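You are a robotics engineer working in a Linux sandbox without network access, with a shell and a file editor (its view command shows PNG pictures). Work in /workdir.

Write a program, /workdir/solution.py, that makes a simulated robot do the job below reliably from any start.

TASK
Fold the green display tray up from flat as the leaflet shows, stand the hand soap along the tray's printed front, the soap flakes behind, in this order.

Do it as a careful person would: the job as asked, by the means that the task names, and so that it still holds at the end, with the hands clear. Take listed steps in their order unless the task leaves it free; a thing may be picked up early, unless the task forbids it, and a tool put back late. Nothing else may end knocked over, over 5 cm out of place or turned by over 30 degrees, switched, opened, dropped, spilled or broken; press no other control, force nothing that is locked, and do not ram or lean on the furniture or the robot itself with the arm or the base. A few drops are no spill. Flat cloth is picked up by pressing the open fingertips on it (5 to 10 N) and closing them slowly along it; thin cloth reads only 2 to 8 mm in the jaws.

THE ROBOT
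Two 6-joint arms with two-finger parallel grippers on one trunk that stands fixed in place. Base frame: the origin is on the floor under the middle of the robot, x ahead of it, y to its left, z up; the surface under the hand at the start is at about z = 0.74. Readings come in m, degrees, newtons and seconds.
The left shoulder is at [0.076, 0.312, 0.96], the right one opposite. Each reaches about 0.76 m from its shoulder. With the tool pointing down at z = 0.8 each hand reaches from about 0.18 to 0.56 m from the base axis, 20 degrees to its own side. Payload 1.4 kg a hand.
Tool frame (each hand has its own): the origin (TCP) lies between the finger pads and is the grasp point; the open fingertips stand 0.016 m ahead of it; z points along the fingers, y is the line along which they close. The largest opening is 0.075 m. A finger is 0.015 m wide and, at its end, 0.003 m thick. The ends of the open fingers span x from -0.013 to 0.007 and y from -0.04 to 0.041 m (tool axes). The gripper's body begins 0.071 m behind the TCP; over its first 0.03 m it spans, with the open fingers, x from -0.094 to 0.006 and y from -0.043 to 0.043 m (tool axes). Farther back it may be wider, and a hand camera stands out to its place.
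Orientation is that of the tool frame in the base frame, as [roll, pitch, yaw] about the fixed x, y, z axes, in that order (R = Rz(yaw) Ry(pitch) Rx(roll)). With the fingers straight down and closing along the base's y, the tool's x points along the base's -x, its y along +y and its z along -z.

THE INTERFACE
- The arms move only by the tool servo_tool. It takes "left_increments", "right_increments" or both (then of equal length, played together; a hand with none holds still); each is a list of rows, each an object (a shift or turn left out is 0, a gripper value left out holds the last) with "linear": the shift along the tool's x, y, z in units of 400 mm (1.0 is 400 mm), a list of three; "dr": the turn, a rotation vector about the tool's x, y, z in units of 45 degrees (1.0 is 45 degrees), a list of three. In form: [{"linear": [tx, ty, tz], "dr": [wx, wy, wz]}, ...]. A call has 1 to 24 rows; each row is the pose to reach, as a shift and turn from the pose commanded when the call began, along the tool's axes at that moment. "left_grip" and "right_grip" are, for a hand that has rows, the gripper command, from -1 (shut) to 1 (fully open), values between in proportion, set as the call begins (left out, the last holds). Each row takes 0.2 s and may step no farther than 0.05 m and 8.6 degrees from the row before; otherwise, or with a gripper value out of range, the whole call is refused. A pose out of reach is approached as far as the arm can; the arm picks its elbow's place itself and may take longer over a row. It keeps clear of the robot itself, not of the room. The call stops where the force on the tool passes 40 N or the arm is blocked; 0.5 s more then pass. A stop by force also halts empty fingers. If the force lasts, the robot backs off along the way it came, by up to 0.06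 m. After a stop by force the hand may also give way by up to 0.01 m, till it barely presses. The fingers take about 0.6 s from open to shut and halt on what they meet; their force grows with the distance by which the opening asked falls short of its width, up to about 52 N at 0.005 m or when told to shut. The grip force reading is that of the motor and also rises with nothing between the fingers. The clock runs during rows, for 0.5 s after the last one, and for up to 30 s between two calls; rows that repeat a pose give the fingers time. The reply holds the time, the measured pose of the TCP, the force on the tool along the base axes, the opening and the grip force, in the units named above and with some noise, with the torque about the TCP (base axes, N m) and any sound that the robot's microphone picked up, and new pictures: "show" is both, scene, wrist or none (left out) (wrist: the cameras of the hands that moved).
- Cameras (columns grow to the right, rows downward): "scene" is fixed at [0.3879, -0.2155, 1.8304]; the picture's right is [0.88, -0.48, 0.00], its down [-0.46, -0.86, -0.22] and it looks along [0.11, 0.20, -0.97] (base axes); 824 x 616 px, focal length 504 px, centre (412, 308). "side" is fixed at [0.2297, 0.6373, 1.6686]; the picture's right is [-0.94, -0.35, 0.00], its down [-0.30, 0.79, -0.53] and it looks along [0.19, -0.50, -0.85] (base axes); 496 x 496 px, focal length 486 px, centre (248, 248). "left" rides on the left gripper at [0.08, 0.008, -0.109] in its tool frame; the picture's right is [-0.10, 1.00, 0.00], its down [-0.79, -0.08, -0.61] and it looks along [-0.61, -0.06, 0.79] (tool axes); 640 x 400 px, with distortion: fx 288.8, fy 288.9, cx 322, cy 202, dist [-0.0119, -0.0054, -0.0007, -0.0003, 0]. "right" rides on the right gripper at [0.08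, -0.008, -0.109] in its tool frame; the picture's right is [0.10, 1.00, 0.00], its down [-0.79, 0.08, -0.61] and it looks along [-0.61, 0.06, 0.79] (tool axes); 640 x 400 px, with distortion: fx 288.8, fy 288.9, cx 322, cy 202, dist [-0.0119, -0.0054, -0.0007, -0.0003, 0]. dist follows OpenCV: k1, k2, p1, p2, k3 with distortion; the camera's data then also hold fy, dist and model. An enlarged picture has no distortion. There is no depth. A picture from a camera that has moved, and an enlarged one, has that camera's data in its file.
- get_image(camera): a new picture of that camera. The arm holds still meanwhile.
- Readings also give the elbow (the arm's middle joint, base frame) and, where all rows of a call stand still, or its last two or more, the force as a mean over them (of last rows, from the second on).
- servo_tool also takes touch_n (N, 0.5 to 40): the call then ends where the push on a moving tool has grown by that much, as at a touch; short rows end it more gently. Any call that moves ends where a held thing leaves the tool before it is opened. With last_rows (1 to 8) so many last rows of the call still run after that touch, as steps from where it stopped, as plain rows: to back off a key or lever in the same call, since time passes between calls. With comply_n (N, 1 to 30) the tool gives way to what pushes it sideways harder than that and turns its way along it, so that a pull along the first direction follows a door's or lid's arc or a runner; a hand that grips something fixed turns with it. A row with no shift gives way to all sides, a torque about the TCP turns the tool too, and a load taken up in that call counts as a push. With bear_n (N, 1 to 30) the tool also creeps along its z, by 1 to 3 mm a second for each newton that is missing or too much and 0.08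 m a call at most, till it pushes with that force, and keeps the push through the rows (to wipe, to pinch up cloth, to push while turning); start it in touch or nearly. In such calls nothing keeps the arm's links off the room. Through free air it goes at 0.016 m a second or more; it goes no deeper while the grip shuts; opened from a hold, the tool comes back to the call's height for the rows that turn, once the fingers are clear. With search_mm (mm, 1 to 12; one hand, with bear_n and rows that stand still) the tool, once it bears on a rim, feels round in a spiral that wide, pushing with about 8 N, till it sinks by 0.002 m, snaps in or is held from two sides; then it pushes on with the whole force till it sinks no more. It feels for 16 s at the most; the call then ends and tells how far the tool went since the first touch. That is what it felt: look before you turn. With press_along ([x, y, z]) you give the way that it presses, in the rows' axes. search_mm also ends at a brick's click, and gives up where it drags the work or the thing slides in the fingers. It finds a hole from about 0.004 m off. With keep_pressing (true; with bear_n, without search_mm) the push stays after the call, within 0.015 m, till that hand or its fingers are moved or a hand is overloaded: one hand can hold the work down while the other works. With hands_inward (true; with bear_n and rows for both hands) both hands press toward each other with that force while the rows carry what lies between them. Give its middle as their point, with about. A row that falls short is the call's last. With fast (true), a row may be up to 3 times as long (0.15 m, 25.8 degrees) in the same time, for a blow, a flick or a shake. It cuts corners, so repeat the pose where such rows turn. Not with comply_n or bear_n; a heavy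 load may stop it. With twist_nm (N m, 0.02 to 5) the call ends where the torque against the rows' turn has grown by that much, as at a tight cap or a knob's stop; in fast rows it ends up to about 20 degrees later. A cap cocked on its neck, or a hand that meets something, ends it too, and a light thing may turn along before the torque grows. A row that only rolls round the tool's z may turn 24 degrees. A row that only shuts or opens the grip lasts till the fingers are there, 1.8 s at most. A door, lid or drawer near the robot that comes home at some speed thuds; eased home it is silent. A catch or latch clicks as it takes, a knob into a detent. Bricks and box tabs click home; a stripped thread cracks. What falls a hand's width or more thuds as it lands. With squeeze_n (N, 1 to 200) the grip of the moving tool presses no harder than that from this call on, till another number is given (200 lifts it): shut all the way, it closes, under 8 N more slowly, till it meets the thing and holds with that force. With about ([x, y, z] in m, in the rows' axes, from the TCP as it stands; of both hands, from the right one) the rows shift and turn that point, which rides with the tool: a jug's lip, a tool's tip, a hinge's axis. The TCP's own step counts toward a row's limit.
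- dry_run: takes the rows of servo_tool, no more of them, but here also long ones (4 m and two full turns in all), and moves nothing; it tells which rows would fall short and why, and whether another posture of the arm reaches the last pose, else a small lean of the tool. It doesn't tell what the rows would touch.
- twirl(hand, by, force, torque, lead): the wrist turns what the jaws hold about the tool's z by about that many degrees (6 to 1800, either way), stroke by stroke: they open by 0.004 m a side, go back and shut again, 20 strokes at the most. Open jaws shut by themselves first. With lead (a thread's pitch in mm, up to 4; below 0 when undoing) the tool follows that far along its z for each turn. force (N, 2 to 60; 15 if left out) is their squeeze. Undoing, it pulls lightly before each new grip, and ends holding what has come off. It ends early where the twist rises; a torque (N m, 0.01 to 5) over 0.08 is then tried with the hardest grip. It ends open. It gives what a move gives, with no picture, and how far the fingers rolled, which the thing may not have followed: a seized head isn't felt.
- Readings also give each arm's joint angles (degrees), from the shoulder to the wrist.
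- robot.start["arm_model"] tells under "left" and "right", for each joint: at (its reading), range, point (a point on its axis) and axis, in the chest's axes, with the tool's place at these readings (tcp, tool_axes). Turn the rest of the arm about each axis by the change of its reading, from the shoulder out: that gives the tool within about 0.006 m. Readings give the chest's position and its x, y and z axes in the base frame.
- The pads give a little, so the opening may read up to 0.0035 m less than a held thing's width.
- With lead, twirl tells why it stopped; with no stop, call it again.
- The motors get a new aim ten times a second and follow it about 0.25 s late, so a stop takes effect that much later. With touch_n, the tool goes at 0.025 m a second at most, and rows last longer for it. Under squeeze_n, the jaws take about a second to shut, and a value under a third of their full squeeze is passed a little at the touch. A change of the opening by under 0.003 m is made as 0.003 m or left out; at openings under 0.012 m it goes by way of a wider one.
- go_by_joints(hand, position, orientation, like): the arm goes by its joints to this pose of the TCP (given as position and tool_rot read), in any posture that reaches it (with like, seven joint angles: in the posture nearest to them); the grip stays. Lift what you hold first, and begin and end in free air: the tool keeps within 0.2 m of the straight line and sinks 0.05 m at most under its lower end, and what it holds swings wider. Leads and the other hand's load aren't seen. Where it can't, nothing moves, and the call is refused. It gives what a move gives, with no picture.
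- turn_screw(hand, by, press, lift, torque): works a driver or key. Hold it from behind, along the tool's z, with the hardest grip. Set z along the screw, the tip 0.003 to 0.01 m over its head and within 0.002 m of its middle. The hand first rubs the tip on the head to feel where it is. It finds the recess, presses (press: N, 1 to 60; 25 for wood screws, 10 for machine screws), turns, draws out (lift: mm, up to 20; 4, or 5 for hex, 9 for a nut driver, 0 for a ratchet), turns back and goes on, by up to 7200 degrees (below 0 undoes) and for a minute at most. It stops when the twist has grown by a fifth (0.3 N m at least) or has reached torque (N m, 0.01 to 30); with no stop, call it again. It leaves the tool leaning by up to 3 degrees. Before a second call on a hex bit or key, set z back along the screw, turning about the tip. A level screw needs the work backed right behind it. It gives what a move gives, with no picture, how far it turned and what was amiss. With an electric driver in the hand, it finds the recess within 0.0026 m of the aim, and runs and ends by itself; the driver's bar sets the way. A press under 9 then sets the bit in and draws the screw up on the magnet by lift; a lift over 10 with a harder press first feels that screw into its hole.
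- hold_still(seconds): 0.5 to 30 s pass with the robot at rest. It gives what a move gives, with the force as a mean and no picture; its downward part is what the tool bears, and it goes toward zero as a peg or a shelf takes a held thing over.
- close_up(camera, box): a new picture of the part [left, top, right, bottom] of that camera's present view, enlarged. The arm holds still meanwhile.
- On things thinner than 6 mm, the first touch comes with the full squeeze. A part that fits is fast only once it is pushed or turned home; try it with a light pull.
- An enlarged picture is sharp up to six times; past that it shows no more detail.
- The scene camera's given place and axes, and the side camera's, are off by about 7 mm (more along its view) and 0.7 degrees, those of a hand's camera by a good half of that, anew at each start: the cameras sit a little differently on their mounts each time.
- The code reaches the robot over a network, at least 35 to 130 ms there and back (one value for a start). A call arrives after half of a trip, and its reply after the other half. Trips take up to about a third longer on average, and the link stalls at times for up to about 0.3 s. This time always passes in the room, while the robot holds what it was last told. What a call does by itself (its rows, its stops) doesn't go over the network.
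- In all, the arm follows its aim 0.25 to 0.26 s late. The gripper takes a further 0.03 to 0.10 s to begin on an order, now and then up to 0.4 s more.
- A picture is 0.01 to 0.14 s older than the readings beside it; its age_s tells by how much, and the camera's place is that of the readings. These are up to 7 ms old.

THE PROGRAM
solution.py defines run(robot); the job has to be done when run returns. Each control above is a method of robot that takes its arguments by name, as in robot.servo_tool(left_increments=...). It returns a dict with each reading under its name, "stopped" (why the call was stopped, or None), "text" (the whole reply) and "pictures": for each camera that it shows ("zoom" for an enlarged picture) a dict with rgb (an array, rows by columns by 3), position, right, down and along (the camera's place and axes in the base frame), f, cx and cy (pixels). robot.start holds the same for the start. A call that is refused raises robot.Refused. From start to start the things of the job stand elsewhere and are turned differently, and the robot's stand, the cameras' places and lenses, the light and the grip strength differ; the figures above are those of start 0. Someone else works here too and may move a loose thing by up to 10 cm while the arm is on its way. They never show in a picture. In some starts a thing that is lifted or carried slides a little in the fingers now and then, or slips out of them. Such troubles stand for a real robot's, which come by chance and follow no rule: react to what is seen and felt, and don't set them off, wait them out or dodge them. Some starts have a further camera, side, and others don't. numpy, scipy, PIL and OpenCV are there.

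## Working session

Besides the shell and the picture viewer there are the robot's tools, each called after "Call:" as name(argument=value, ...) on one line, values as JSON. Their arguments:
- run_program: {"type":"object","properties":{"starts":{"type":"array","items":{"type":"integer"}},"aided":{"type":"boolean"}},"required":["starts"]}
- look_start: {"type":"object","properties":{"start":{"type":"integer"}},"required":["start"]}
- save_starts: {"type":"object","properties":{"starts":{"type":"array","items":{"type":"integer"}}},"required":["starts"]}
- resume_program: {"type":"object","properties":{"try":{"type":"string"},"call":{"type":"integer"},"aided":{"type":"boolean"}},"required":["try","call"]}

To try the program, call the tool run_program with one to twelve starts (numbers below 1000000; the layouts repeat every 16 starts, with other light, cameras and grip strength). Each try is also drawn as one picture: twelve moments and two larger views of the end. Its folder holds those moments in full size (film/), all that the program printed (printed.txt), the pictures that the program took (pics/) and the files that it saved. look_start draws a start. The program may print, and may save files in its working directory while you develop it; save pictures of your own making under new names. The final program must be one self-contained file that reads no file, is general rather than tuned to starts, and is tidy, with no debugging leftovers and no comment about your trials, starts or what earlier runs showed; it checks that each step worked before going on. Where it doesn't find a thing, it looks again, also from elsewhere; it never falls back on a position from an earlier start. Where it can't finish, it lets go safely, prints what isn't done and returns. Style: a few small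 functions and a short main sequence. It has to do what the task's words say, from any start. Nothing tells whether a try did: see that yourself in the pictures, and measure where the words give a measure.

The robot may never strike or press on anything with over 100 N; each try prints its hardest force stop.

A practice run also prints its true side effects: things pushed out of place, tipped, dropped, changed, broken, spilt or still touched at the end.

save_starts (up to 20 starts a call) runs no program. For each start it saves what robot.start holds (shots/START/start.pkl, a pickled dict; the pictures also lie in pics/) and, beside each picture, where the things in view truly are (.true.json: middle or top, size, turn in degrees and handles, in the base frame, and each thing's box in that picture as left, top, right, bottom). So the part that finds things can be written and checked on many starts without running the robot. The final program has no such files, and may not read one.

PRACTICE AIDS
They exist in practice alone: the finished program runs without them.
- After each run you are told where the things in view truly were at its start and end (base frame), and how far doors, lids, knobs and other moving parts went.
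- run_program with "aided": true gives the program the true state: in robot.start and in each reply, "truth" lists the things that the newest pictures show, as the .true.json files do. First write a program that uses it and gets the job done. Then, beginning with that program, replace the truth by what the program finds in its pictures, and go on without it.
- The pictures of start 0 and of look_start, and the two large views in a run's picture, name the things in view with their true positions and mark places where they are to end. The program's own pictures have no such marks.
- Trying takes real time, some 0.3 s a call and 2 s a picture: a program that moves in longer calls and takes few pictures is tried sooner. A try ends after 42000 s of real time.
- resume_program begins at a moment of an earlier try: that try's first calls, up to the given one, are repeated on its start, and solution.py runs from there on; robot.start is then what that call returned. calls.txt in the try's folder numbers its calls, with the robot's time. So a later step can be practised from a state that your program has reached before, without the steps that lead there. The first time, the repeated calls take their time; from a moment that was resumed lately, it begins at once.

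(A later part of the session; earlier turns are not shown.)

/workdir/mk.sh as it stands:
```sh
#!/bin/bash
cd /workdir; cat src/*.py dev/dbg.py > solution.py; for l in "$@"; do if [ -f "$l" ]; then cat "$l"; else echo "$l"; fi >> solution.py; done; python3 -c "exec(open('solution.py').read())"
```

```bash
cd /workdir && cat src/h_fold.py; ls runs/100_start86 | grep -v '^c[0-9]' | head -40
```

```text
# ---------------------------------------------------------------- making room

def wall_place(world, yaw):
    """Where a long wall is raised with the tray turned so: near, but with both creases well on the table."""
    return np.array([max(0.37, world.edge + 0.022 + HALF_WIDTH * cosd(yaw) + 0.06 * abs(sind(yaw))), 0, yaw])


def end_place(world):
    return np.array([max(0.38, world.edge + 0.075), 0, 0])


def free_of_work(world, route):
    """How far each spot of the table is from where the tray goes along a route and the hands work on it."""
    tray, taken = world.tray, np.zeros(GRID.shape[:2], np.uint8)
    outline = apply(inv(tray.T), tray.corners()) * (1.15, 1.08, 1)
    places = [tray.place, *route]
    areas = [np.vstack([apply(on_table(*(a + (b - a) * s)), outline) for s in (k / 4, k / 4 + 0.25)])
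             for a, b in zip(places, places[1:]) for k in range(4)]
    areas += [apply(on_table(*place), cuboid((-0.19, 0.19), (-0.2, 0.2), [0])) for place in route]
    areas += [apply(on_table(*route[-1]), np.r_[cuboid((-0.12, 0.15), (-0.45, 0.45), [0]), cuboid([0.22], (-0.33, 0.33), [0])])]
    for area in areas:
        cv2.fillConvexPoly(taken, cv2.convexHull(np.c_[cells(area)[::-1]].astype(np.int32)), 1)
    return depth_in(1 - taken)


def standing_walls(tray):
    return [side for side in (-1, 1) if tray['wall', side] > 60]


def ready(world, *route):
    """Make room for the work at some places; tells whether the tray stands at the first, else moves it there."""
    tray, free = world.tray, free_of_work(world, route)
    while in_the_way := [box for box in world.boxes if free[cells(box.corners())].min() == 0]:
        if not any(move_aside(world, box, free - 0.01) for box in sorted(in_the_way, key=lambda box: box.T[0, 3])):
            raise Trouble('the boxes cannot be moved out of the way')
    if (np.abs(tray.place - route[0]) < ((0.015, 0.025, 4) if len(route) == 1 else (0.02, 0.025, 8))).all():
        return True
    if standing_walls(tray):
        pull_by_wall(world, route[0])
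    else:
        drag(world, route[0])


def approach(world, arm, T, grip):
    arm.go(T, grip=grip)
    peek(world, [arm], world.tray)


def pin(arm, T, force):
    arm.settle(raised(T, 0.015), 0.002)
    arm.glide(T, (T, -force * Z), pace=(0.005, 6))


def unpin(arm, height):
    T = arm.target
    arm.glide((T, 0), (raised(T, height), 0))


def drag(world, goal):
    """Press two fingertips on the flat blank and slide it to a goal; this cannot turn it."""
    tray, sides = world.tray, sorted(SIGNS, key=lambda side: -side * (world.tray.place[2] + goal[2]))
    for pitch, side in itertools.product((0, 10, 20), sides):
        arm, touch = world.arms[side], astride(pose(rot(Z, 90), (-0.02, 0.04 * side, 0)), 1, 0, CARD, 0, 0, pitch)
        if can_reach(arm, [tray.T @ touch, raised(tray.T @ touch, 0.08), on_table(*goal) @ touch]):
            break
    else:
        raise Trouble('the tray is out of reach')
    arm.other.travel(ASIDE)
    approach(world, arm, raised(tray.T @ touch, 0.08), grip=OPEN)
    pin(arm, tray.T @ touch, 12)
    pull = (on_table(*goal) - tray.T)[:3, 3]
    arm.glide(on_table(*goal) @ touch, push=-12 * Z + 5.5 * pull / max(np.linalg.norm(pull), 0.02), pace=(0.01, 4))
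    tray.place = goal.copy()
    unpin(arm, 0.06)


# ---------------------------------------------------------------- the long walls

PIN = -0.0085   # how far outward of a crease the card is pinned while that crease is bent


def sprung_back(angle):
    """The angle at which a crease comes to rest after it was bent this far."""
    return 0.7 * (angle - 13)


def stroke(arm, hinge, way, span, top):
    """Pin the card with one fingertip, catch the flap's edge with the other and rock the hand to bend the crease."""
    gap, inward = span + 0.005, -4 * hinge[:3, 0]

    def at(lean, width=gap, x=PIN):
        return astride(hinge, way, x, 0, lean, -width / 2)

    level = at(-2, OPEN, -0.012)
    arm.glide(raised(level, 0.012), grip=OPEN)
    arm.settle(within=0.002)
    arm.contact = np.array([0, -way * 0.018, TIP])
    arm.glide(level, (level, -6 * Z), pace=(0.004, 6))
    arm.glide(at((-2, -2.7, -1.4)[arm.slips % 3]), hold=4, grip=gap, squeeze_n=30)
    arm.glide(push=inward - 26 * Z)
    arm.glide(hold=5, grip=0.04, squeeze_n=17)
    arm.glide(at(top / 4), (at(top / 2), inward - 22 * Z), (at(top), inward - 18 * Z), pace=(0.02, 2))
    arm.slips = arm.slips + 1 if arm.width < 0.042 else 0
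    arm.robot.hold_still(seconds=5)
    arm.glide(at(8, OPEN, -0.012), push=-14 * Z, pace=(0.02, 4), grip=OPEN, squeeze_n=200)
    arm.glide((level, -3 * Z), (raised(level, 0.012), 0))
    arm.contact = TIP * Z


def most_lean(arm, at, limit):
    """The largest lean, up to a limit of either sign, for which the arm reaches at(lean) clear of the trunk."""
    return next((lean for lean in np.linspace(limit, 0, 11) if can_reach(arm, [at(lean)])), 0)


def wall_hinge(arm, side):
    """Where an arm works on a wall's crease, in the tray frame, and the way that keeps its camera outside."""
    return pose(np.c_[side * X, side * Y, Z], (side * HALF_WIDTH, 0.06 * arm.side, CARD)), arm.side * side


def grip_wall(arm, hinge, way, angle, lean):
    """Slip a finger under a wall that has begun to rise and shut the hand on its faces; tells at what radius."""
    edge = WALL * np.array([cosd(angle), sind(angle)])
    depth = min(0.018, edge[1] / cosd(lean))
    x, z = edge + depth * np.array([sind(lean), -cosd(lean)])
    near = min(0.03, depth * cosd(angle - lean) / sind(angle - lean) + 0.008)
    under = astride(hinge, way, x + 0.012, z, lean, 0.025)
    arm.glide(under @ pose(p=-(depth + 0.012) * Z), grip=0.05)
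    arm.settle(within=0.002)
    arm.glide(under, pace=(0.008, 6))
    arm.glide(astride(hinge, way, x + 0.002, z, lean, near / 2), grip=near, hold=2)
    arm.glide(hold=4, grip=0, squeeze_n=45)
    if not 0.001 < arm.width < 0.005:
        raise Trouble('a wall was not gripped')
    return WALL - depth


def let_wall_go(arm):
    arm.glide(arm.T, push=0, grip=0.05, squeeze_n=200, hold=2)
    arm.glide(arm.target @ pose(p=-0.04 * Z))


def pull_by_wall(world, goal):
    """Pinch a standing wall and slide and turn the tray to a goal."""
    tray, sides = world.tray, sorted(SIGNS, key=lambda side: -side * (world.tray.place[2] + goal[2]))
    for side, wall in itertools.product(sides, standing_walls(tray)):
        arm = world.arms[side]
        frame, way = wall_hinge(arm, wall)
        hold = astride(frame, way, 0, WALL - 0.018)
        if can_reach(arm, [tray.T @ hold, raised(tray.T @ hold, 0.06), on_table(*goal) @ hold]):
            break
    else:
        raise Trouble('the tray is out of reach')
    arm.other.travel(ASIDE)
    approach(world, arm, raised(tray.T @ hold, 0.06), grip=OPEN)
    grip_wall(arm, tray.T @ frame, way, tray['wall', wall], 0)
    arm.glide(tray.T @ hold, on_table(*goal) @ hold, push=-2 * Z, pace=(0.01, 4))
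    tray.place = goal.copy()
    let_wall_go(arm)


def wall_is_up(tray, side):
    return tray['wall', side] > (70 if max(tray['ear', side, end] for end in SIGNS) > EAR_IN else 78)


def rocking_room(arm, tray, side):
    """How far a hand can rock inward over a wall's crease."""
    frame, way = wall_hinge(arm, side)
    if arm.solve(astride(tray.T @ frame, way, -0.009, 0.012, -2, -OPEN / 2), NEUTRAL, 80)[1] > 0.001:
        return 0
    return most_lean(arm, lambda lean: astride(tray.T @ frame, way, PIN, 0, lean, -WALL / 2), 45)


def raise_wall(world):
    """Bend the handier long wall up till a finger fits under it; then pinch it and roll it well past upright."""
    tray = world.tray
    place = wall_place(world, np.copysign(30 + 250 * max(world.edge - 0.26, 0), tray.place[2]))  # aslant, for room to lean
    first = [] if standing_walls(tray) else [wall_place(world, tray.place[2])]
    if not ready(world, *first, place, end_place(world)):
        return
    arm = world.arms[np.sign(place[2])]
    side = max((side for side in (-1, 1) if not wall_is_up(tray, side)),
               key=lambda side: max(tray['wall', side], 10) + min(rocking_room(arm, tray, side), 40))
    angle, (frame, way) = tray['wall', side], wall_hinge(arm, side)
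    out = most_lean(arm, lambda lean: astride(tray.T @ frame, way, 0.065, 0.03, lean, 0.025), -20)
    arm.other.travel(ASIDE)
    approach(world, arm, astride(tray.T @ frame, way, 0.02, 0.075), grip=OPEN)
    top = rocking_room(arm, tray, side)
    if angle - out < (50 if sprung_back(angle + top) > angle + 4 else 40):
        tray.hoped = {('wall', side): max(sprung_back(angle + top), angle + 4)}
        return stroke(arm, tray.T @ frame, way, WALL, top)
    tray.hoped, out = {('wall', side): 84}, max(out, min(0, angle - 55))
    radius = grip_wall(arm, tray.T @ frame, way, angle, out)

    def at(lean):
        return astride(tray.T @ frame, way, -radius * sind(lean), radius * cosd(lean), lean)

    arm.glide(at(out), push=-4 * Z, hold=3)
    tray.place = place
    top = most_lean(arm, at, 50 if angle < 65 else 55)
    arm.glide(at(out), push=-2 * Z)
    arm.glide(*map(at, np.linspace(out, top, 9)), push=-9 * Z, pace=(0.01, 7))
    arm.robot.hold_still(seconds=15)
    arm.glide(*map(at, np.linspace(top, -3, 9)), push=-3 * Z)
    let_wall_go(arm)


# ---------------------------------------------------------------- the ears and the ends

EAR_IN = 65     # degrees from which an ear counts as folded


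def end_frame(tray, end, across, along=HALF_LENGTH, z=0.0):
    return tray.T @ pose(np.c_[end * Y, -end * X, Z], (across, end * along, z))


def hold_floor(world, end, back, force):
    """Pin the floor with the other hand's shut fingers, `back` from the middle and leaning away from an end."""
    def at(z):
        return astride(end_frame(world.tray, end, -0.02, -back), end, 0, z, 25)

    arm = world.arms[-end]
    arm.other.travel(ASIDE)
    approach(world, arm, at(0.09), grip=0)
    pin(arm, at(CARD), force)
    return arm


def fold_ear(world, arm, side, end):
    """Sweep an ear inward with one finger and pinch it flat against its wall."""
    tray = world.tray

    def at(x, y, z=0.026, width=0.045):
        hinge = tray.T @ pose(np.c_[side * X, side * Y, Z], (side * HALF_WIDTH, end * y, 0))
        return astride(hinge, side * end, WALL * cosd(tray['wall', side]) + x, z, 0, -width / 2, 38)

    arm.go(at(0.022, 0.15, 0.065), 0.1 if abs(arm.T[1, 3] - tray.place[1]) < 0.2 else CLEAR, grip=0.045)
    arm.settle(within=0.003)
    out, tray.hoped['ear', side, end] = WALL * cosd(tray['wall', side]), 88
    arm.glide(at(0.022, 0.15), at(-0.012, 0.15), at(-0.027, 0.132), at(-0.03, 0.105), at(-0.024, 0.072), pace=(0.01, 6))
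    arm.glide(at(-out, 0.072, width=0), hold=5, grip=0, squeeze_n=25)
    note('  ear', arm.width)
    pinched = arm.width
    arm.glide(at(-out - 0.068, 0.072, width=0.068), grip=0.068, squeeze_n=200, pace=(0.012, 6))
    arm.glide(raised(arm.target, 0.05))
    if pinched < 0.005:
        raise Trouble('an ear was missed')


def fold_ears(world, end):
    if ready(world, end_place(world)):
        holder = hold_floor(world, end, 0.045, 13)
        for side in SIGNS[::-1]:
            if world.tray['ear', side, end] < EAR_IN:
                fold_ear(world, holder.other, side, end)
        unpin(holder, 0.07)


def close_end(world, end):
    """Crease an end flap till a finger fits under it; then roll it over the ears and lock it."""
    tray, arm = world.tray, world.arms[end]
    if not ready(world, end_place(world)):
        return
    flat = tray.faces()[1 + FLAPS.index(('inner', end)), :, 2].max() < TABLE + 0.012
    holder = hold_floor(world, end, 0.038 if flat else 0.01, 16)
    if flat:
        hinge = end_frame(tray, end, -0.003, INNER_HINGE, CARD)
        arm.go(astride(hinge, end, 0.02, 0.04), grip=OPEN)
        top = most_lean(arm, lambda lean: astride(hinge, end, PIN, 0, lean, -WALL / 2), 40)
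        tray.hoped = {('inner', end): sprung_back(tray['inner', end] + top)}
        stroke(arm, hinge, end, FLAP_END - INNER_HINGE, top)
        unpin(holder, 0.07)
    else:
        tray.hoped = {(crease, end): 90 for crease in ('outer', 'top', 'inner')}
        tray.hoped |= {flap: 89 for side in SIGNS for flap in (('wall', side), ('ear', side, end))}
        tray.pressed.discard(end)
        tray.clicks.pop(end, None)
        arm.clicks = holder.clicks = 0
        curled = tray['outer', end] > 30 and tray['top', end] + tray['inner', end] > 50
        (shove_end if curled else roll_end)(arm, tray, end)
        lock_end(holder, tray, end)


def finger_at(tray, end, x, z, lean, across=38, push=(0, 0), width=0):
    """A hand leaning outward with its lower fingertip at millimetres from an end's lower crease, and its push."""
    hinge = end_frame(tray, end, across / 1000)
    return astride(hinge, end, x / 1000, z / 1000, -lean, width / 2000, -across / 5), hinge[:3, :3] @ (push[0], 0, push[1])


def roll_end(arm, tray, end):
    """Plough under an end flap, carry it up and over, and stay pressing on its top."""
    def through(*points, pace):
        arm.glide(*[finger_at(tray, end, *point) for point in points], pace=(pace, 6))

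    arm.go(finger_at(tray, end, 128, 30, 44, 0)[0], grip=0)
    arm.settle(within=0.002)
    through((125, 3, 44, 0, (0, -1.5)), (96, 3, 44, 0, (-3, -1.5)), pace=0.008)
    through((91, 25, 44, 0, (-1, 0)), (73, 52, 46, 12), (41, 72, 54, 25), (3, 80, 65, 38, (-2, 0)), pace=0.01)
    through((-12, 76, 72, 38, (-4, -2)), (-19, 66, 72, 38, (-4, -7)), (-15, 54, 72, 38, (-3, -16)), pace=0.005)


def shove_end(arm, tray, end):
    """Push a flap that has sprung back curled upright with one finger, and stay pressing on its top with the other."""
    def at(x, z, lean, push=(0, 0)):
        return finger_at(tray, end, x, z, lean, 38, push, 36)

    arm.go(at(95, 35, 55)[0], grip=0.036)
    arm.settle(within=0.002)
    arm.glide(at(45, 30, 62), at(15, 37, 68, (-2, 0)), at(1, 37, 68, (-3, 0)), pace=(0.008, 6))
    arm.glide(at(1, 22, 68, (-3, -12)), pace=(0.005, 6))


def lock_end(arm, tray, end):
    """Pinch the inner wall to the outer, little by little, till its tabs find their slots; the other hand presses them home."""
    hinge, presser = end_frame(tray, end, -0.02), arm.other

    def at(x, z, width, lean=0):
        return astride(hinge, end, x / 1000, z / 1000, lean, width / 2000, 35)

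    def press(force):
        presser.glide(finger_at(tray, end, -13, 54, 72, 38, (-3, -force)), hold=2)

    def tuck():
        arm.glide(at(20, 85, 54, 12), pace=(0.015, 6), grip=0.054)
        arm.settle(within=0.002)
        arm.glide(at(20, 50, 54, 4), at(19, 32, 54), pace=(0.008, 6))
        for x, z, width in ((6, 26, 39), (3, 18, 30), (2, 14, 23), (1.5, 12, 18)):
            arm.glide(at(x, z, width), grip=width / 1000, pace=(0.004, 6), hold=2)
            if arm.lag[2] > 0.016:
                arm.glide((arm.target, -8 * Z), (arm.target, 0))
        note('  pinch', (1000 * arm.lag).round(), arm.width)
        return arm.width < 0.021 and arm.lag[2] < 0.02

    unpin(arm, 0.07)
    arm.glide(at(-15, 100, 54, 14), pace=(0.015, 6), grip=0.054)
    presser.glide(push=hinge[:3, :3] @ (-3, 0, -10))
    if presser.lag[2] < -0.018 or not (tuck() or tuck()):
        raise Trouble('an end was not tucked in')
    if presser.width > 0.005:
        presser.glide(finger_at(tray, end, 20, 45, 72, width=36), finger_at(tray, end, 20, 70, 72))
        presser.glide(finger_at(tray, end, -13, 68, 72), grip=0, hold=3)
    press(7)
    for force, width in itertools.product((16, 22), np.arange(12.2, 5, -0.8)):
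        arm.glide(at(1.5, 12, 10), grip=width / 1000, hold=4)
        press(force)
        arm.glide(grip=0.017, hold=1)
        if arm.clicks + presser.clicks:
            break
    press(22)
    tray.clicks[end] = arm.clicks + presser.clicks
    note('  lock', force, round(width, 1), tray.clicks[end])
    presser.glide(finger_at(tray, end, -13, 62, 72), finger_at(tray, end, 10, 80, 65), finger_at(tray, end, 70, 110, 45))
    arm.glide(at(20, 16, 75), grip=OPEN, squeeze_n=200, hold=2)
    arm.glide(at(20, 85, 75, 8))


def press_home(world, end):
    """Press on the inner edge of a closed end's top, so that its tabs go all the way in."""
    def at(z):
        return astride(end_frame(tray, end, 0, HALF_LENGTH - 0.0055) @ pose(rot(Z, -90)), 1, 0, z)

    tray, arm = world.tray, world.arms[end]
    if ready(world, end_place(world)):
        approach(world, arm, at(0.13), grip=OPEN)
        arm.glide(at(0.08), grip=0)
        pin(arm, at(WALL + 0.004), 24)
        unpin(arm, 0.05)
        tray.pressed.add(end)
calls.txt
film
film.png
log.txt
pre109.pkl
pre160.pkl
pre209.pkl
pre253.pkl
pre275.pkl
pre37.pkl
pre42.pkl
pre61.pkl
printed.txt
replies.pkl
solution.py
start.pkl
```

View /workdir/runs/100_start86/film.png

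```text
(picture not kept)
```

```bash
cd /workdir && rm -rf runs/100* runs/097_start{52,62,64,65,66,68,69,70,72,74,78} && du -sh runs && cp -r src dev/src_100 && ./mk.sh && tail -3 solution.py
```

```text
60M	runs
def run(robot):
    try: _run2(robot)
    except Enough: print('Not done: cut off by the development cap')
```

Call:
run_program(starts=[80,81,83,84,85,87,89,90,92,93,94,95], aided=true)

```text
start 80: the program ran to its end; ended at 2911 s after 1455 calls; force stops 0; side effects: none; picture: runs/101_start80/film.png
truly, at the start (base frame, m): green display tray middle [0.485, 0.008, 0.741], turned -120.0 degrees; hand soap box middle [0.682, 0.291, 0.78], turned 11.0 degrees; hand soap box middle [0.484, 0.297, 0.78], turned -78.0 degrees; hand soap box middle [0.463, 0.451, 0.78], turned 28.0 degrees; soap flakes box middle [0.411, -0.279, 0.802], turned 106.0 degrees; soap flakes box middle [0.633, -0.306, 0.802], turned 153.0 degrees; green display tray right inner wall middle [0.389, -0.16, 0.741], turned to 0.0 degrees (shut 90.0, open 0.0); green display tray left front ear middle [0.476, 0.166, 0.741], turned to 0.0 degrees (shut 90.0, open 0.0); green display tray right wall top middle [0.403, -0.135, 0.741], turned to 0.0 degrees (shut 90.0, open 0.0)
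truly, at the end (base frame, m): green display tray middle [0.44, 0.001, 0.742], turned -85.0 degrees; hand soap box middle [0.627, 0.46, 0.78], turned 17.0 degrees; hand soap box middle [0.399, 0.599, 0.78], turned -137.0 degrees; hand soap box middle [0.463, 0.512, 0.78], turned 29.0 degrees; soap flakes box middle [0.424, -0.541, 0.802], turned -34.0 degrees; soap flakes box middle [0.564, -0.52, 0.802], turned 157.0 degrees; green display tray left front ear middle [0.391, 0.107, 0.771], turned to 79.8 degrees (shut 90.0, open 0.0); green display tray left back ear middle [0.468, 0.119, 0.769], turned to 69.0 degrees (shut 90.0, open 0.0); green display tray left inner wall middle [0.424, 0.175, 0.776], turned to 63.9 degrees (shut 90.0, open 0.0); green display tray left outer wall middle [0.427, 0.135, 0.745], turned to 8.5 degrees (shut 90.0, open 0.0); green display tray left wall top middle [0.425, 0.165, 0.75], turned to 1.0 degrees (shut 90.0, open 0.0); green display tray front wall middle [0.375, -0.005, 0.768], turned to 81.0 degrees (shut 90.0, open 0.0); green display tray back wall middle [0.504, 0.007, 0.768], turned to 84.0 degrees (shut 90.0, open 0.0); green display tray right front ear middle [0.412, -0.109, 0.771], turned to 84.7 degrees (shut 90.0, open 0.0); green display tray right back ear middle [0.487, -0.101, 0.769], turned to 86.7 degrees (shut 90.0, open 0.0); green display tray right outer wall middle [0.453, -0.133, 0.742], turned to -0.0 degrees (shut 90.0, open 0.0)
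truly, parts that move: green display tray right inner wall turns from 90 (shut) to 0 (open) degrees: 0 at the start, 0 to 0.1 on the way, 0 at the end; green display tray left front ear turns from 90 (shut) to 0 (open) degrees: 0 at the start, -5.6 to 172 on the way, 79.8 at the end; green display tray right wall top turns from 90 (shut) to 0 (open) degrees: 0 at the start, 0 to 0.1 on the way, 0 at the end; green display tray left inner wall turns from 90 (shut) to 0 (open) degrees: 0 at the start, -0.1 to 109.7 on the way, 63.9 at the end; green display tray left wall top turns from 90 (shut) to 0 (open) degrees: 0 at the start, -1.8 to 11.4 on the way, 1 at the end; green display tray left outer wall turns from 90 (shut) to 0 (open) degrees: 0 at the start, -0.1 to 57.9 on the way, 8.5 at the end; green display tray front wall turns from 90 (shut) to 0 (open) degrees: 0 at the start, 0 to 138.6 on the way, 81 at the end; green display tray left back ear turns from 90 (shut) to 0 (open) degrees: 0 at the start, -8.5 to 172 on the way, 69 at the end
Not done: cut off by the development cap

start 81: the program ran to its end; ended at 2982 s after 1460 calls; force stops 0; side effects: none; picture: runs/101_start81/film.png
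truly, at the start (base frame, m): green display tray middle [0.293, 0.048, 0.741], turned -138.0 degrees; hand soap box middle [0.245, 0.416, 0.78], turned -104.0 degrees; hand soap box middle [0.329, 0.279, 0.78], turned -4.0 degrees; hand soap box middle [0.534, 0.371, 0.78], turned 176.0 degrees; soap flakes box middle [0.224, -0.219, 0.802], turned -6.0 degrees; soap flakes box middle [0.421, -0.243, 0.802], turned -35.0 degrees; green display tray right back ear middle [0.254, -0.105, 0.741], turned to 0.0 degrees (shut 90.0, open 0.0); green display tray left front ear middle [0.332, 0.201, 0.741], turned to 0.0 degrees (shut 90.0, open 0.0); green display tray right outer wall middle [0.193, -0.043, 0.741], turned to 0.0 degrees (shut 90.0, open 0.0); green display tray back wall middle [0.353, -0.017, 0.741], turned to 0.0 degrees (shut 90.0, open 0.0); green display tray right wall top middle [0.171, -0.063, 0.741], turned to 0.0 degrees (shut 90.0, open 0.0); green display tray left inner wall middle [0.437, 0.179, 0.741], turned to 0.0 degrees (shut 90.0, open 0.0); green display tray left wall top middle [0.415, 0.159, 0.741], turned to 0.0 degrees (shut 90.0, open 0.0); green display tray right inner wall middle [0.15, -0.083, 0.741], turned to 0.0 degrees (shut 90.0, open 0.0); green display tray left outer wall middle [0.393, 0.139, 0.741], turned to 0.0 degrees (shut 90.0, open 0.0); green display tray right front ear middle [0.137, 0.023, 0.741], turned to 0.0 degrees (shut 90.0, open 0.0)
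truly, at the end (base frame, m): green display tray middle [0.385, 0.03, 0.742], turned -83.0 degrees; hand soap box middle [0.25, 0.52, 0.78], turned -132.0 degrees; hand soap box middle [0.378, 0.525, 0.78], turned 35.0 degrees; hand soap box middle [0.321, 0.621, 0.78], turned -129.0 degrees; soap flakes box middle [0.253, -0.533, 0.802], turned -51.0 degrees; soap flakes box middle [0.421, -0.535, 0.802], turned -32.0 degrees; green display tray left front ear middle [0.334, 0.132, 0.77], turned to 84.8 degrees (shut 90.0, open 0.0); green display tray left inner wall middle [0.364, 0.204, 0.775], turned to 64.4 degrees (shut 90.0, open 0.0); green display tray left back ear middle [0.41, 0.15, 0.769], turned to 66.8 degrees (shut 90.0, open 0.0); green display tray left outer wall middle [0.369, 0.164, 0.745], turned to 8.1 degrees (shut 90.0, open 0.0); green display tray front wall middle [0.32, 0.023, 0.768], turned to 81.9 degrees (shut 90.0, open 0.0); green display tray left wall top middle [0.366, 0.193, 0.749], turned to -0.0 degrees (shut 90.0, open 0.0); green display tray back wall middle [0.448, 0.038, 0.768], turned to 83.8 degrees (shut 90.0, open 0.0); green display tray right front ear middle [0.359, -0.081, 0.77], turned to 85.3 degrees (shut 90.0, open 0.0); green display tray right back ear middle [0.434, -0.071, 0.77], turned to 86.8 degrees (shut 90.0, open 0.0); green display tray right outer wall middle [0.4, -0.104, 0.742], turned to -0.0 degrees (shut 90.0, open 0.0)
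truly, parts that move: green display tray right back ear turns from 90 (shut) to 0 (open) degrees: 0 at the start, -8.1 to 172 on the way, 86.8 at the end; green display tray left front ear turns from 90 (shut) to 0 (open) degrees: 0 at the start, -6 to 164.5 on the way, 84.8 at the end; green display tray right outer wall turns from 90 (shut) to 0 (open) degrees: 0 at the start, -0.2 to 0.8 on the way, -0 at the end; green display tray back wall turns from 90 (shut) to 0 (open) degrees: 0 at the start, 0 to 140.3 on the way, 83.8 at the end; green display tray right wall top turns from 90 (shut) to 0 (open) degrees: 0 at the start, 0 to 0.5 on the way, 0.3 at the end; green display tray left inner wall turns from 90 (shut) to 0 (open) degrees: 0 at the start, 0 to 111.7 on the way, 64.4 at the end; green display tray left wall top turns from 90 (shut) to 0 (open) degrees: 0 at the start, -1.2 to 11.5 on the way, -0 at the end; green display tray right inner wall turns from 90 (shut) to 0 (open) degrees: 0 at the start, 0 to 0.4 on the way, 0.3 at the end
Not done: cut off by the development cap

start 83: the program ran to its end; ended at 1983 s after 934 calls; force stops 1, the hardest at 40 N; side effects: none; picture: runs/101_start83/film.png
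truly, at the start (base frame, m): green display tray middle [0.453, -0.136, 0.741], turned 52.0 degrees; hand soap box middle [0.331, 0.129, 0.78], turned -178.0 degrees; hand soap box middle [0.495, 0.319, 0.78], turned -72.0 degrees; hand soap box middle [0.412, 0.243, 0.78], turned -175.0 degrees; soap flakes box middle [0.554, -0.442, 0.802], turned -125.0 degrees; soap flakes box middle [0.334, -0.47, 0.802], turned 17.0 degrees; green display tray left back ear middle [0.303, -0.186, 0.741], turned to 0.0 degrees (shut 90.0, open 0.0); green display tray left outer wall middle [0.369, -0.242, 0.741], turned to 0.0 degrees (shut 90.0, open 0.0); green display tray left wall top middle [0.351, -0.265, 0.741], turned to 0.0 degrees (shut 90.0, open 0.0); green display tray left inner wall middle [0.332, -0.288, 0.741], turned to 0.0 degrees (shut 90.0, open 0.0); green display tray left front ear middle [0.439, -0.293, 0.741], turned to 0.0 degrees (shut 90.0, open 0.0); green display tray back wall middle [0.384, -0.081, 0.741], turned to 0.0 degrees (shut 90.0, open 0.0); green display tray front wall middle [0.522, -0.19, 0.741], turned to 0.0 degrees (shut 90.0, open 0.0); green display tray right back ear middle [0.467, 0.022, 0.741], turned to 0.0 degrees (shut 90.0, open 0.0); green display tray right outer wall middle [0.537, -0.03, 0.741], turned to 0.0 degrees (shut 90.0, open 0.0); green display tray right front ear middle [0.603, -0.086, 0.741], turned to 0.0 degrees (shut 90.0, open 0.0)
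truly, at the end (base frame, m): green display tray middle [0.399, 0.012, 0.741], turned 82.0 degrees; hand soap box middle [0.44, 0.069, 0.783], turned 82.0 degrees; hand soap box middle [0.423, -0.06, 0.783], turned 83.0 degrees; hand soap box middle [0.432, 0.001, 0.783], turned 82.0 degrees; soap flakes box middle [0.385, 0.067, 0.805], turned -96.0 degrees; soap flakes box middle [0.37, -0.032, 0.805], turned 84.0 degrees; green display tray left wall top middle [0.385, -0.093, 0.795], turned to 88.8 degrees (shut 90.0, open 0.0); green display tray right wall top middle [0.413, 0.116, 0.795], turned to 88.0 degrees (shut 90.0, open 0.0); green display tray left outer wall middle [0.384, -0.096, 0.768], turned to 89.5 degrees (shut 90.0, open 0.0); green display tray right back ear middle [0.379, 0.12, 0.767], turned to 89.5 degrees (shut 90.0, open 0.0); green display tray left inner wall middle [0.385, -0.089, 0.769], turned to 90.4 degrees (shut 90.0, open 0.0); green display tray left back ear middle [0.351, -0.088, 0.767], turned to 89.5 degrees (shut 90.0, open 0.0); green display tray left front ear middle [0.419, -0.097, 0.767], turned to 89.5 degrees (shut 90.0, open 0.0); green display tray right outer wall middle [0.413, 0.119, 0.768], turned to 89.5 degrees (shut 90.0, open 0.0); green display tray right inner wall middle [0.412, 0.113, 0.769], turned to 92.5 degrees (shut 90.0, open 0.0); green display tray right front ear middle [0.447, 0.111, 0.767], turned to 89.5 degrees (shut 90.0, open 0.0)
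truly, parts that move: green display tray left back ear turns from 90 (shut) to 0 (open) degrees: 0 at the start, -3.1 to 172 on the way, 89.5 at the end; green display tray left outer wall turns from 90 (shut) to 0 (open) degrees: 0 at the start, -0.1 to 90.5 on the way, 89.5 at the end; green display tray left wall top turns from 90 (shut) to 0 (open) degrees: 0 at the start, -0.1 to 90 on the way, 88.8 at the end; green display tray left inner wall turns from 90 (shut) to 0 (open) degrees: 0 at the start, 0 to 135.6 on the way, 90.4 at the end; green display tray left front ear turns from 90 (shut) to 0 (open) degrees: 0 at the start, -12.2 to 172 on the way, 89.5 at the end; green display tray back wall turns from 90 (shut) to 0 (open) degrees: 0 at the start, 0 to 136.9 on the way, 89.8 at the end; green display tray front wall turns from 90 (shut) to 0 (open) degrees: 0 at the start, 0 to 142.2 on the way, 89.4 at the end; green display tray right back ear turns from 90 (shut) to 0 (open) degrees: 0 at the start, -3.1 to 172 on the way, 89.5 at the end
The tray is folded and filled.

start 84: the program ran to its end; ended at 1927 s after 874 calls; force stops 0; side effects: none; picture: runs/101_start84/film.png
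truly, at the start (base frame, m): green display tray middle [0.468, 0.003, 0.741], turned -97.0 degrees; hand soap box middle [0.301, 0.236, 0.78], turned 67.0 degrees; hand soap box middle [0.482, 0.288, 0.78], turned 35.0 degrees; hand soap box middle [0.284, 0.132, 0.78], turned 69.0 degrees; soap flakes box middle [0.365, -0.47, 0.802], turned -25.0 degrees; soap flakes box middle [0.481, -0.441, 0.802], turned -108.0 degrees; green display tray left front ear middle [0.399, 0.145, 0.741], turned to 0.0 degrees (shut 90.0, open 0.0); green display tray front wall middle [0.38, 0.014, 0.741], turned to 0.0 degrees (shut 90.0, open 0.0); green display tray left outer wall middle [0.485, 0.137, 0.741], turned to 0.0 degrees (shut 90.0, open 0.0); green display tray left wall top middle [0.489, 0.166, 0.741], turned to 0.0 degrees (shut 90.0, open 0.0); green display tray left inner wall middle [0.493, 0.195, 0.741], turned to 0.0 degrees (shut 90.0, open 0.0); green display tray right front ear middle [0.365, -0.117, 0.741], turned to 0.0 degrees (shut 90.0, open 0.0); green display tray left back ear middle [0.571, 0.122, 0.741], turned to 0.0 degrees (shut 90.0, open 0.0); green display tray back wall middle [0.555, -0.009, 0.741], turned to 0.0 degrees (shut 90.0, open 0.0); green display tray right outer wall middle [0.45, -0.131, 0.741], turned to 0.0 degrees (shut 90.0, open 0.0); green display tray right wall top middle [0.446, -0.161, 0.741], turned to 0.0 degrees (shut 90.0, open 0.0)
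truly, at the end (base frame, m): green display tray middle [0.391, -0.018, 0.741], turned -95.0 degrees; hand soap box middle [0.353, -0.083, 0.783], turned -95.0 degrees; hand soap box middle [0.362, 0.048, 0.783], turned -95.0 degrees; hand soap box middle [0.357, -0.021, 0.783], turned -95.0 degrees; soap flakes box middle [0.414, -0.069, 0.805], turned 85.0 degrees; soap flakes box middle [0.422, 0.027, 0.805], turned -95.0 degrees; green display tray right wall top middle [0.383, -0.123, 0.794], turned to 93.6 degrees (shut 90.0, open 0.0); green display tray left wall top middle [0.399, 0.087, 0.795], turned to 88.5 degrees (shut 90.0, open 0.0); green display tray right outer wall middle [0.382, -0.126, 0.768], turned to 89.5 degrees (shut 90.0, open 0.0); green display tray right front ear middle [0.348, -0.12, 0.767], turned to 89.5 degrees (shut 90.0, open 0.0); green display tray left front ear middle [0.365, 0.09, 0.767], turned to 89.5 degrees (shut 90.0, open 0.0); green display tray left outer wall middle [0.399, 0.09, 0.768], turned to 89.5 degrees (shut 90.0, open 0.0); green display tray right back ear middle [0.417, -0.125, 0.767], turned to 89.5 degrees (shut 90.0, open 0.0); green display tray left inner wall middle [0.399, 0.083, 0.769], turned to 90.8 degrees (shut 90.0, open 0.0); green display tray left back ear middle [0.434, 0.084, 0.767], turned to 89.5 degrees (shut 90.0, open 0.0); green display tray front wall middle [0.329, -0.013, 0.768], turned to 89.8 degrees (shut 90.0, open 0.0)
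truly, parts that move: green display tray left front ear turns from 90 (shut) to 0 (open) degrees: 0 at the start, -4.2 to 172 on the way, 89.5 at the end; green display tray front wall turns from 90 (shut) to 0 (open) degrees: 0 at the start, 0 to 137.7 on the way, 89.8 at the end; green display tray left outer wall turns from 90 (shut) to 0 (open) degrees: 0 at the start, -0.1 to 90.6 on the way, 89.5 at the end; green display tray left wall top turns from 90 (shut) to 0 (open) degrees: 0 at the start, -0.7 to 89.8 on the way, 88.5 at the end; green display tray left inner wall turns from 90 (shut) to 0 (open) degrees: 0 at the start, 0 to 123.7 on the way, 90.8 at the end; green display tray right front ear turns from 90 (shut) to 0 (open) degrees: 0 at the start, -4.2 to 172 on the way, 89.5 at the end; green display tray left back ear turns from 90 (shut) to 0 (open) degrees: 0 at the start, -6.7 to 172 on the way, 89.5 at the end; green display tray back wall turns from 90 (shut) to 0 (open) degrees: 0 at the start, 0 to 139.6 on the way, 89.4 at the end
The tray is folded and filled.

start 85: the program ran to its end; ended at 2208 s after 922 calls; force stops 0; side effects: hand soap on the floor; picture: runs/101_start85/film.png
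truly, at the start (base frame, m): green display tray middle [0.484, 0.096, 0.741], turned -94.0 degrees; hand soap box middle [0.556, 0.491, 0.78], turned -2.0 degrees; hand soap box middle [0.672, 0.39, 0.78], turned 81.0 degrees; hand soap box middle [0.625, 0.278, 0.78], turned 4.0 degrees; soap flakes box middle [0.449, -0.255, 0.802], turned -98.0 degrees; soap flakes box middle [0.698, -0.194, 0.802], turned 97.0 degrees; green display tray right front ear middle [0.387, -0.029, 0.741], turned to 0.0 degrees (shut 90.0, open 0.0); green display tray right inner wall middle [0.469, -0.097, 0.741], turned to 0.0 degrees (shut 90.0, open 0.0); green display tray right wall top middle [0.471, -0.068, 0.741], turned to 0.0 degrees (shut 90.0, open 0.0); green display tray right outer wall middle [0.473, -0.038, 0.741], turned to 0.0 degrees (shut 90.0, open 0.0); green display tray front wall middle [0.396, 0.103, 0.741], turned to 0.0 degrees (shut 90.0, open 0.0); green display tray right back ear middle [0.56, -0.042, 0.741], turned to 0.0 degrees (shut 90.0, open 0.0); green display tray back wall middle [0.572, 0.089, 0.741], turned to 0.0 degrees (shut 90.0, open 0.0); green display tray left inner wall middle [0.499, 0.29, 0.741], turned to 0.0 degrees (shut 90.0, open 0.0); green display tray left front ear middle [0.408, 0.235, 0.741], turned to 0.0 degrees (shut 90.0, open 0.0); green display tray left wall top middle [0.497, 0.261, 0.741], turned to 0.0 degrees (shut 90.0, open 0.0)
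truly, at the end (base frame, m): green display tray middle [0.628, -0.033, 0.001], turned -163.0 degrees; hand soap box middle [0.556, 0.491, 0.78], turned -2.0 degrees; hand soap box middle [0.262, 0.228, 0.026], turned -9.0 degrees; hand soap box middle [0.438, 0.513, 0.78], turned 31.0 degrees; soap flakes box middle [0.43, -0.538, 0.802], turned 147.0 degrees; soap flakes box middle [0.698, -0.194, 0.802], turned 97.0 degrees
truly, parts that move: green display tray right front ear turns from 90 (shut) to 0 (open) degrees: 0 at the start, -5.1 to 172 on the way, 89.5 at the end; green display tray right inner wall turns from 90 (shut) to 0 (open) degrees: 0 at the start, -0.1 to 98.1 on the way, 84.3 at the end; green display tray right wall top turns from 90 (shut) to 0 (open) degrees: 0 at the start, -0.1 to 98.1 on the way, 94.9 at the end; green display tray right outer wall turns from 90 (shut) to 0 (open) degrees: 0 at the start, -0.1 to 89.9 on the way, 89.5 at the end; green display tray front wall turns from 90 (shut) to 0 (open) degrees: 0 at the start, 0 to 138.3 on the way, 89.3 at the end; green display tray right back ear turns from 90 (shut) to 0 (open) degrees: 0 at the start, -7.1 to 172 on the way, 89.5 at the end; green display tray back wall turns from 90 (shut) to 0 (open) degrees: 0 at the start, 0 to 139.8 on the way, 89.4 at the end; green display tray left inner wall turns from 90 (shut) to 0 (open) degrees: 0 at the start, 0 to 120 on the way, 85.8 at the end
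Not done: stand soap box 2 in the tray; stand soap box 3 in the tray; stand flakes box 1 in the tray; stand flakes box 2 in the tray

start 87: the program ran to its end; ended at 2043 s after 923 calls; force stops 0; side effects: none; picture: runs/101_start87/film.png
truly, at the start (base frame, m): green display tray middle [0.408, -0.085, 0.741], turned 93.0 degrees; hand soap box middle [0.293, 0.23, 0.78], turned 80.0 degrees; hand soap box middle [0.393, 0.282, 0.78], turned 0.0 degrees; hand soap box middle [0.541, 0.243, 0.78], turned 36.0 degrees; soap flakes box middle [0.334, -0.371, 0.802], turned 8.0 degrees; soap flakes box middle [0.552, -0.313, 0.802], turned -80.0 degrees; green display tray left back ear middle [0.329, -0.222, 0.741], turned to 0.0 degrees (shut 90.0, open 0.0); green display tray back wall middle [0.32, -0.09, 0.741], turned to 0.0 degrees (shut 90.0, open 0.0); green display tray left outer wall middle [0.416, -0.22, 0.741], turned to 0.0 degrees (shut 90.0, open 0.0); green display tray left wall top middle [0.417, -0.249, 0.741], turned to 0.0 degrees (shut 90.0, open 0.0); green display tray left inner wall middle [0.419, -0.279, 0.741], turned to 0.0 degrees (shut 90.0, open 0.0); green display tray left front ear middle [0.502, -0.212, 0.741], turned to 0.0 degrees (shut 90.0, open 0.0); green display tray right back ear middle [0.313, 0.042, 0.741], turned to 0.0 degrees (shut 90.0, open 0.0); green display tray front wall middle [0.496, -0.08, 0.741], turned to 0.0 degrees (shut 90.0, open 0.0); green display tray right outer wall middle [0.399, 0.05, 0.741], turned to 0.0 degrees (shut 90.0, open 0.0); green display tray right wall top middle [0.398, 0.08, 0.741], turned to 0.0 degrees (shut 90.0, open 0.0)
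truly, at the end (base frame, m): green display tray middle [0.402, -0.013, 0.741], turned 87.0 degrees; hand soap box middle [0.439, 0.046, 0.783], turned -94.0 degrees; hand soap box middle [0.428, -0.082, 0.783], turned -94.0 degrees; hand soap box middle [0.435, -0.02, 0.783], turned -94.0 degrees; soap flakes box middle [0.374, -0.061, 0.805], turned 88.0 degrees; soap flakes box middle [0.38, 0.04, 0.805], turned -92.0 degrees; green display tray left wall top middle [0.395, -0.118, 0.794], turned to 94.8 degrees (shut 90.0, open 0.0); green display tray right wall top middle [0.408, 0.092, 0.794], turned to 91.2 degrees (shut 90.0, open 0.0); green display tray left outer wall middle [0.395, -0.122, 0.768], turned to 89.5 degrees (shut 90.0, open 0.0); green display tray left back ear middle [0.361, -0.116, 0.767], turned to 89.5 degrees (shut 90.0, open 0.0); green display tray right back ear middle [0.373, 0.094, 0.767], turned to 89.5 degrees (shut 90.0, open 0.0); green display tray left inner wall middle [0.396, -0.115, 0.768], turned to 84.4 degrees (shut 90.0, open 0.0); green display tray right outer wall middle [0.408, 0.095, 0.768], turned to 89.5 degrees (shut 90.0, open 0.0); green display tray left front ear middle [0.43, -0.12, 0.767], turned to 89.5 degrees (shut 90.0, open 0.0); green display tray right inner wall middle [0.408, 0.088, 0.768], turned to 88.0 degrees (shut 90.0, open 0.0); green display tray right front ear middle [0.442, 0.089, 0.767], turned to 89.5 degrees (shut 90.0, open 0.0)
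truly, parts that move: green display tray left back ear turns from 90 (shut) to 0 (open) degrees: 0 at the start, -4.7 to 172 on the way, 89.5 at the end; green display tray back wall turns from 90 (shut) to 0 (open) degrees: 0 at the start, 0 to 138.1 on the way, 89.4 at the end; green display tray left outer wall turns from 90 (shut) to 0 (open) degrees: 0 at the start, -0.3 to 89.7 on the way, 89.5 at the end; green display tray left wall top turns from 90 (shut) to 0 (open) degrees: 0 at the start, -0.1 to 98.2 on the way, 94.8 at the end; green display tray left inner wall turns from 90 (shut) to 0 (open) degrees: 0 at the start, 0 to 96.5 on the way, 84.4 at the end; green display tray left front ear turns from 90 (shut) to 0 (open) degrees: 0 at the start, -7.6 to 172 on the way, 89.5 at the end; green display tray right back ear turns from 90 (shut) to 0 (open) degrees: 0 at the start, -4.7 to 172 on the way, 89.5 at the end; green display tray front wall turns from 90 (shut) to 0 (open) degrees: 0 at the start, 0 to 140 on the way, 89.4 at the end
The tray is folded and filled.

start 89: the program ran to its end; ended at 2119 s after 984 calls; force stops 0; side effects: none; picture: runs/101_start89/film.png
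truly, at the start (base frame, m): green display tray middle [0.363, 0.035, 0.741], turned -83.0 degrees; hand soap box middle [0.301, 0.449, 0.78], turned 45.0 degrees; hand soap box middle [0.436, 0.372, 0.78], turned 161.0 degrees; hand soap box middle [0.543, 0.295, 0.78], turned -22.0 degrees; soap flakes box middle [0.421, -0.271, 0.802], turned 110.0 degrees; soap flakes box middle [0.526, -0.168, 0.802], turned -174.0 degrees; green display tray right front ear middle [0.293, -0.107, 0.741], turned to 0.0 degrees (shut 90.0, open 0.0); green display tray right wall top middle [0.383, -0.129, 0.741], turned to 0.0 degrees (shut 90.0, open 0.0); green display tray right outer wall middle [0.379, -0.1, 0.741], turned to 0.0 degrees (shut 90.0, open 0.0); green display tray right inner wall middle [0.386, -0.158, 0.741], turned to 0.0 degrees (shut 90.0, open 0.0); green display tray front wall middle [0.276, 0.024, 0.741], turned to 0.0 degrees (shut 90.0, open 0.0); green display tray right back ear middle [0.465, -0.087, 0.741], turned to 0.0 degrees (shut 90.0, open 0.0); green display tray back wall middle [0.451, 0.045, 0.741], turned to 0.0 degrees (shut 90.0, open 0.0); green display tray left front ear middle [0.262, 0.156, 0.741], turned to 0.0 degrees (shut 90.0, open 0.0); green display tray left outer wall middle [0.348, 0.169, 0.741], turned to 0.0 degrees (shut 90.0, open 0.0); green display tray left wall top middle [0.344, 0.198, 0.741], turned to 0.0 degrees (shut 90.0, open 0.0)
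truly, at the end (base frame, m): green display tray middle [0.38, -0.004, 0.741], turned -91.0 degrees; hand soap box middle [0.347, -0.008, 0.783], turned -91.0 degrees; hand soap box middle [0.347, -0.07, 0.783], turned 89.0 degrees; hand soap box middle [0.348, 0.064, 0.783], turned -91.0 degrees; soap flakes box middle [0.41, 0.046, 0.805], turned 89.0 degrees; soap flakes box middle [0.408, -0.05, 0.805], turned -91.0 degrees; green display tray right wall top middle [0.379, -0.109, 0.794], turned to 94.9 degrees (shut 90.0, open 0.0); green display tray left wall top middle [0.382, 0.101, 0.794], turned to 93.1 degrees (shut 90.0, open 0.0); green display tray right front ear middle [0.344, -0.109, 0.767], turned to 89.5 degrees (shut 90.0, open 0.0); green display tray right outer wall middle [0.378, -0.113, 0.768], turned to 89.5 degrees (shut 90.0, open 0.0); green display tray right inner wall middle [0.379, -0.106, 0.768], turned to 84.3 degrees (shut 90.0, open 0.0); green display tray right back ear middle [0.413, -0.11, 0.767], turned to 89.5 degrees (shut 90.0, open 0.0); green display tray left front ear middle [0.347, 0.101, 0.767], turned to 89.5 degrees (shut 90.0, open 0.0); green display tray left outer wall middle [0.382, 0.104, 0.768], turned to 89.5 degrees (shut 90.0, open 0.0); green display tray left inner wall middle [0.382, 0.097, 0.768], turned to 86.1 degrees (shut 90.0, open 0.0); green display tray left back ear middle [0.416, 0.1, 0.767], turned to 89.5 degrees (shut 90.0, open 0.0)
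truly, parts that move: green display tray right front ear turns from 90 (shut) to 0 (open) degrees: 0 at the start, -3.8 to 172 on the way, 89.5 at the end; green display tray right wall top turns from 90 (shut) to 0 (open) degrees: 0 at the start, 0 to 98 on the way, 94.9 at the end; green display tray right outer wall turns from 90 (shut) to 0 (open) degrees: 0 at the start, -0.1 to 89.5 on the way, 89.5 at the end; green display tray right inner wall turns from 90 (shut) to 0 (open) degrees: 0 at the start, 0 to 96.4 on the way, 84.3 at the end; green display tray front wall turns from 90 (shut) to 0 (open) degrees: 0 at the start, 0 to 137.4 on the way, 90.2 at the end; green display tray right back ear turns from 90 (shut) to 0 (open) degrees: 0 at the start, -8.6 to 172 on the way, 89.5 at the end; green display tray back wall turns from 90 (shut) to 0 (open) degrees: 0 at the start, 0 to 140.5 on the way, 89.4 at the end; green display tray left front ear turns from 90 (shut) to 0 (open) degrees: 0 at the start, -3.8 to 172 on the way, 89.5 at the end
The tray is folded and filled.

start 90: the program ran to its end; ended at 3145 s after 1459 calls; force stops 0; side effects: none; picture: runs/101_start90/film.png
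truly, at the start (base frame, m): green display tray middle [0.355, 0.002, 0.741], turned 105.0 degrees; hand soap box middle [0.447, 0.438, 0.78], turned -80.0 degrees; hand soap box middle [0.263, 0.311, 0.78], turned 17.0 degrees; hand soap box middle [0.411, 0.234, 0.78], turned 113.0 degrees; soap flakes box middle [0.563, -0.036, 0.802], turned 62.0 degrees; soap flakes box middle [0.332, -0.319, 0.802], turned -144.0 degrees; green display tray right inner wall middle [0.306, 0.19, 0.741], turned to 0.0 degrees (shut 90.0, open 0.0); green display tray right wall top middle [0.313, 0.161, 0.741], turned to 0.0 degrees (shut 90.0, open 0.0); green display tray right front ear middle [0.405, 0.152, 0.741], turned to 0.0 degrees (shut 90.0, open 0.0); green display tray right outer wall middle [0.321, 0.133, 0.741], turned to 0.0 degrees (shut 90.0, open 0.0); green display tray right back ear middle [0.238, 0.107, 0.741], turned to 0.0 degrees (shut 90.0, open 0.0); green display tray front wall middle [0.44, 0.025, 0.741], turned to 0.0 degrees (shut 90.0, open 0.0); green display tray back wall middle [0.27, -0.021, 0.741], turned to 0.0 degrees (shut 90.0, open 0.0); green display tray left inner wall middle [0.405, -0.186, 0.741], turned to 0.0 degrees (shut 90.0, open 0.0); green display tray left back ear middle [0.305, -0.148, 0.741], turned to 0.0 degrees (shut 90.0, open 0.0); green display tray left wall top middle [0.397, -0.157, 0.741], turned to 0.0 degrees (shut 90.0, open 0.0)
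truly, at the end (base frame, m): green display tray middle [0.386, 0.008, 0.742], turned 98.0 degrees; hand soap box middle [0.308, 0.631, 0.78], turned -129.0 degrees; hand soap box middle [0.258, 0.522, 0.78], turned 47.0 degrees; hand soap box middle [0.389, 0.555, 0.78], turned -144.0 degrees; soap flakes box middle [0.47, -0.51, 0.802], turned -29.0 degrees; soap flakes box middle [0.334, -0.521, 0.802], turned 140.0 degrees; green display tray right back ear middle [0.322, 0.123, 0.771], turned to 48.1 degrees (shut 90.0, open 0.0); green display tray right front ear middle [0.409, 0.127, 0.77], turned to 68.6 degrees (shut 90.0, open 0.0); green display tray right outer wall middle [0.367, 0.141, 0.745], turned to 8.4 degrees (shut 90.0, open 0.0); green display tray right inner wall middle [0.362, 0.181, 0.775], turned to 64.1 degrees (shut 90.0, open 0.0); green display tray right wall top middle [0.363, 0.171, 0.75], turned to 0.4 degrees (shut 90.0, open 0.0); green display tray back wall middle [0.32, -0.001, 0.768], turned to 77.3 degrees (shut 90.0, open 0.0); green display tray front wall middle [0.45, 0.017, 0.768], turned to 83.3 degrees (shut 90.0, open 0.0); green display tray left back ear middle [0.361, -0.105, 0.772], turned to 83.1 degrees (shut 90.0, open 0.0); green display tray left front ear middle [0.439, -0.094, 0.77], turned to 83.6 degrees (shut 90.0, open 0.0); green display tray left outer wall middle [0.405, -0.126, 0.742], turned to -0.0 degrees (shut 90.0, open 0.0)
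truly, parts that move: green display tray right inner wall turns from 90 (shut) to 0 (open) degrees: 0 at the start, -0.1 to 118.7 on the way, 64.1 at the end; green display tray right wall top turns from 90 (shut) to 0 (open) degrees: 0 at the start, -1.6 to 11.3 on the way, 0.4 at the end; green display tray right front ear turns from 90 (shut) to 0 (open) degrees: 0 at the start, -6.7 to 172 on the way, 68.6 at the end; green display tray right outer wall turns from 90 (shut) to 0 (open) degrees: 0 at the start, -0.1 to 46.8 on the way, 8.4 at the end; green display tray right back ear turns from 90 (shut) to 0 (open) degrees: 0 at the start, -4.5 to 165.7 on the way, 48.1 at the end; green display tray front wall turns from 90 (shut) to 0 (open) degrees: 0 at the start, 0 to 139.5 on the way, 83.3 at the end; green display tray back wall turns from 90 (shut) to 0 (open) degrees: 0 at the start, 0 to 137.9 on the way, 77.3 at the end; green display tray left inner wall turns from 90 (shut) to 0 (open) degrees: 0 at the start, 0 to 0.5 on the way, 0.3 at the end
Not done: cut off by the development cap

start 92: the program ran to its end; ended at 2192 s after 975 calls; force stops 2, the hardest at 40 N; side effects: none; picture: runs/101_start92/film.png
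truly, at the start (base frame, m): green display tray middle [0.451, -0.103, 0.741], turned 107.0 degrees; hand soap box middle [0.424, 0.277, 0.78], turned -45.0 degrees; hand soap box middle [0.553, 0.211, 0.78], turned 27.0 degrees; hand soap box middle [0.559, 0.118, 0.78], turned -78.0 degrees; soap flakes box middle [0.478, -0.506, 0.802], turned -36.0 degrees; soap flakes box middle [0.543, -0.374, 0.802], turned -57.0 degrees; green display tray left back ear middle [0.407, -0.255, 0.741], turned to 0.0 degrees (shut 90.0, open 0.0); green display tray left wall top middle [0.499, -0.261, 0.741], turned to 0.0 degrees (shut 90.0, open 0.0); green display tray left outer wall middle [0.491, -0.232, 0.741], turned to 0.0 degrees (shut 90.0, open 0.0); green display tray left inner wall middle [0.508, -0.289, 0.741], turned to 0.0 degrees (shut 90.0, open 0.0); green display tray back wall middle [0.367, -0.129, 0.741], turned to 0.0 degrees (shut 90.0, open 0.0); green display tray left front ear middle [0.573, -0.204, 0.741], turned to 0.0 degrees (shut 90.0, open 0.0); green display tray front wall middle [0.535, -0.077, 0.741], turned to 0.0 degrees (shut 90.0, open 0.0); green display tray right back ear middle [0.33, -0.002, 0.741], turned to 0.0 degrees (shut 90.0, open 0.0); green display tray right outer wall middle [0.412, 0.026, 0.741], turned to 0.0 degrees (shut 90.0, open 0.0); green display tray right wall top middle [0.403, 0.055, 0.741], turned to 0.0 degrees (shut 90.0, open 0.0)
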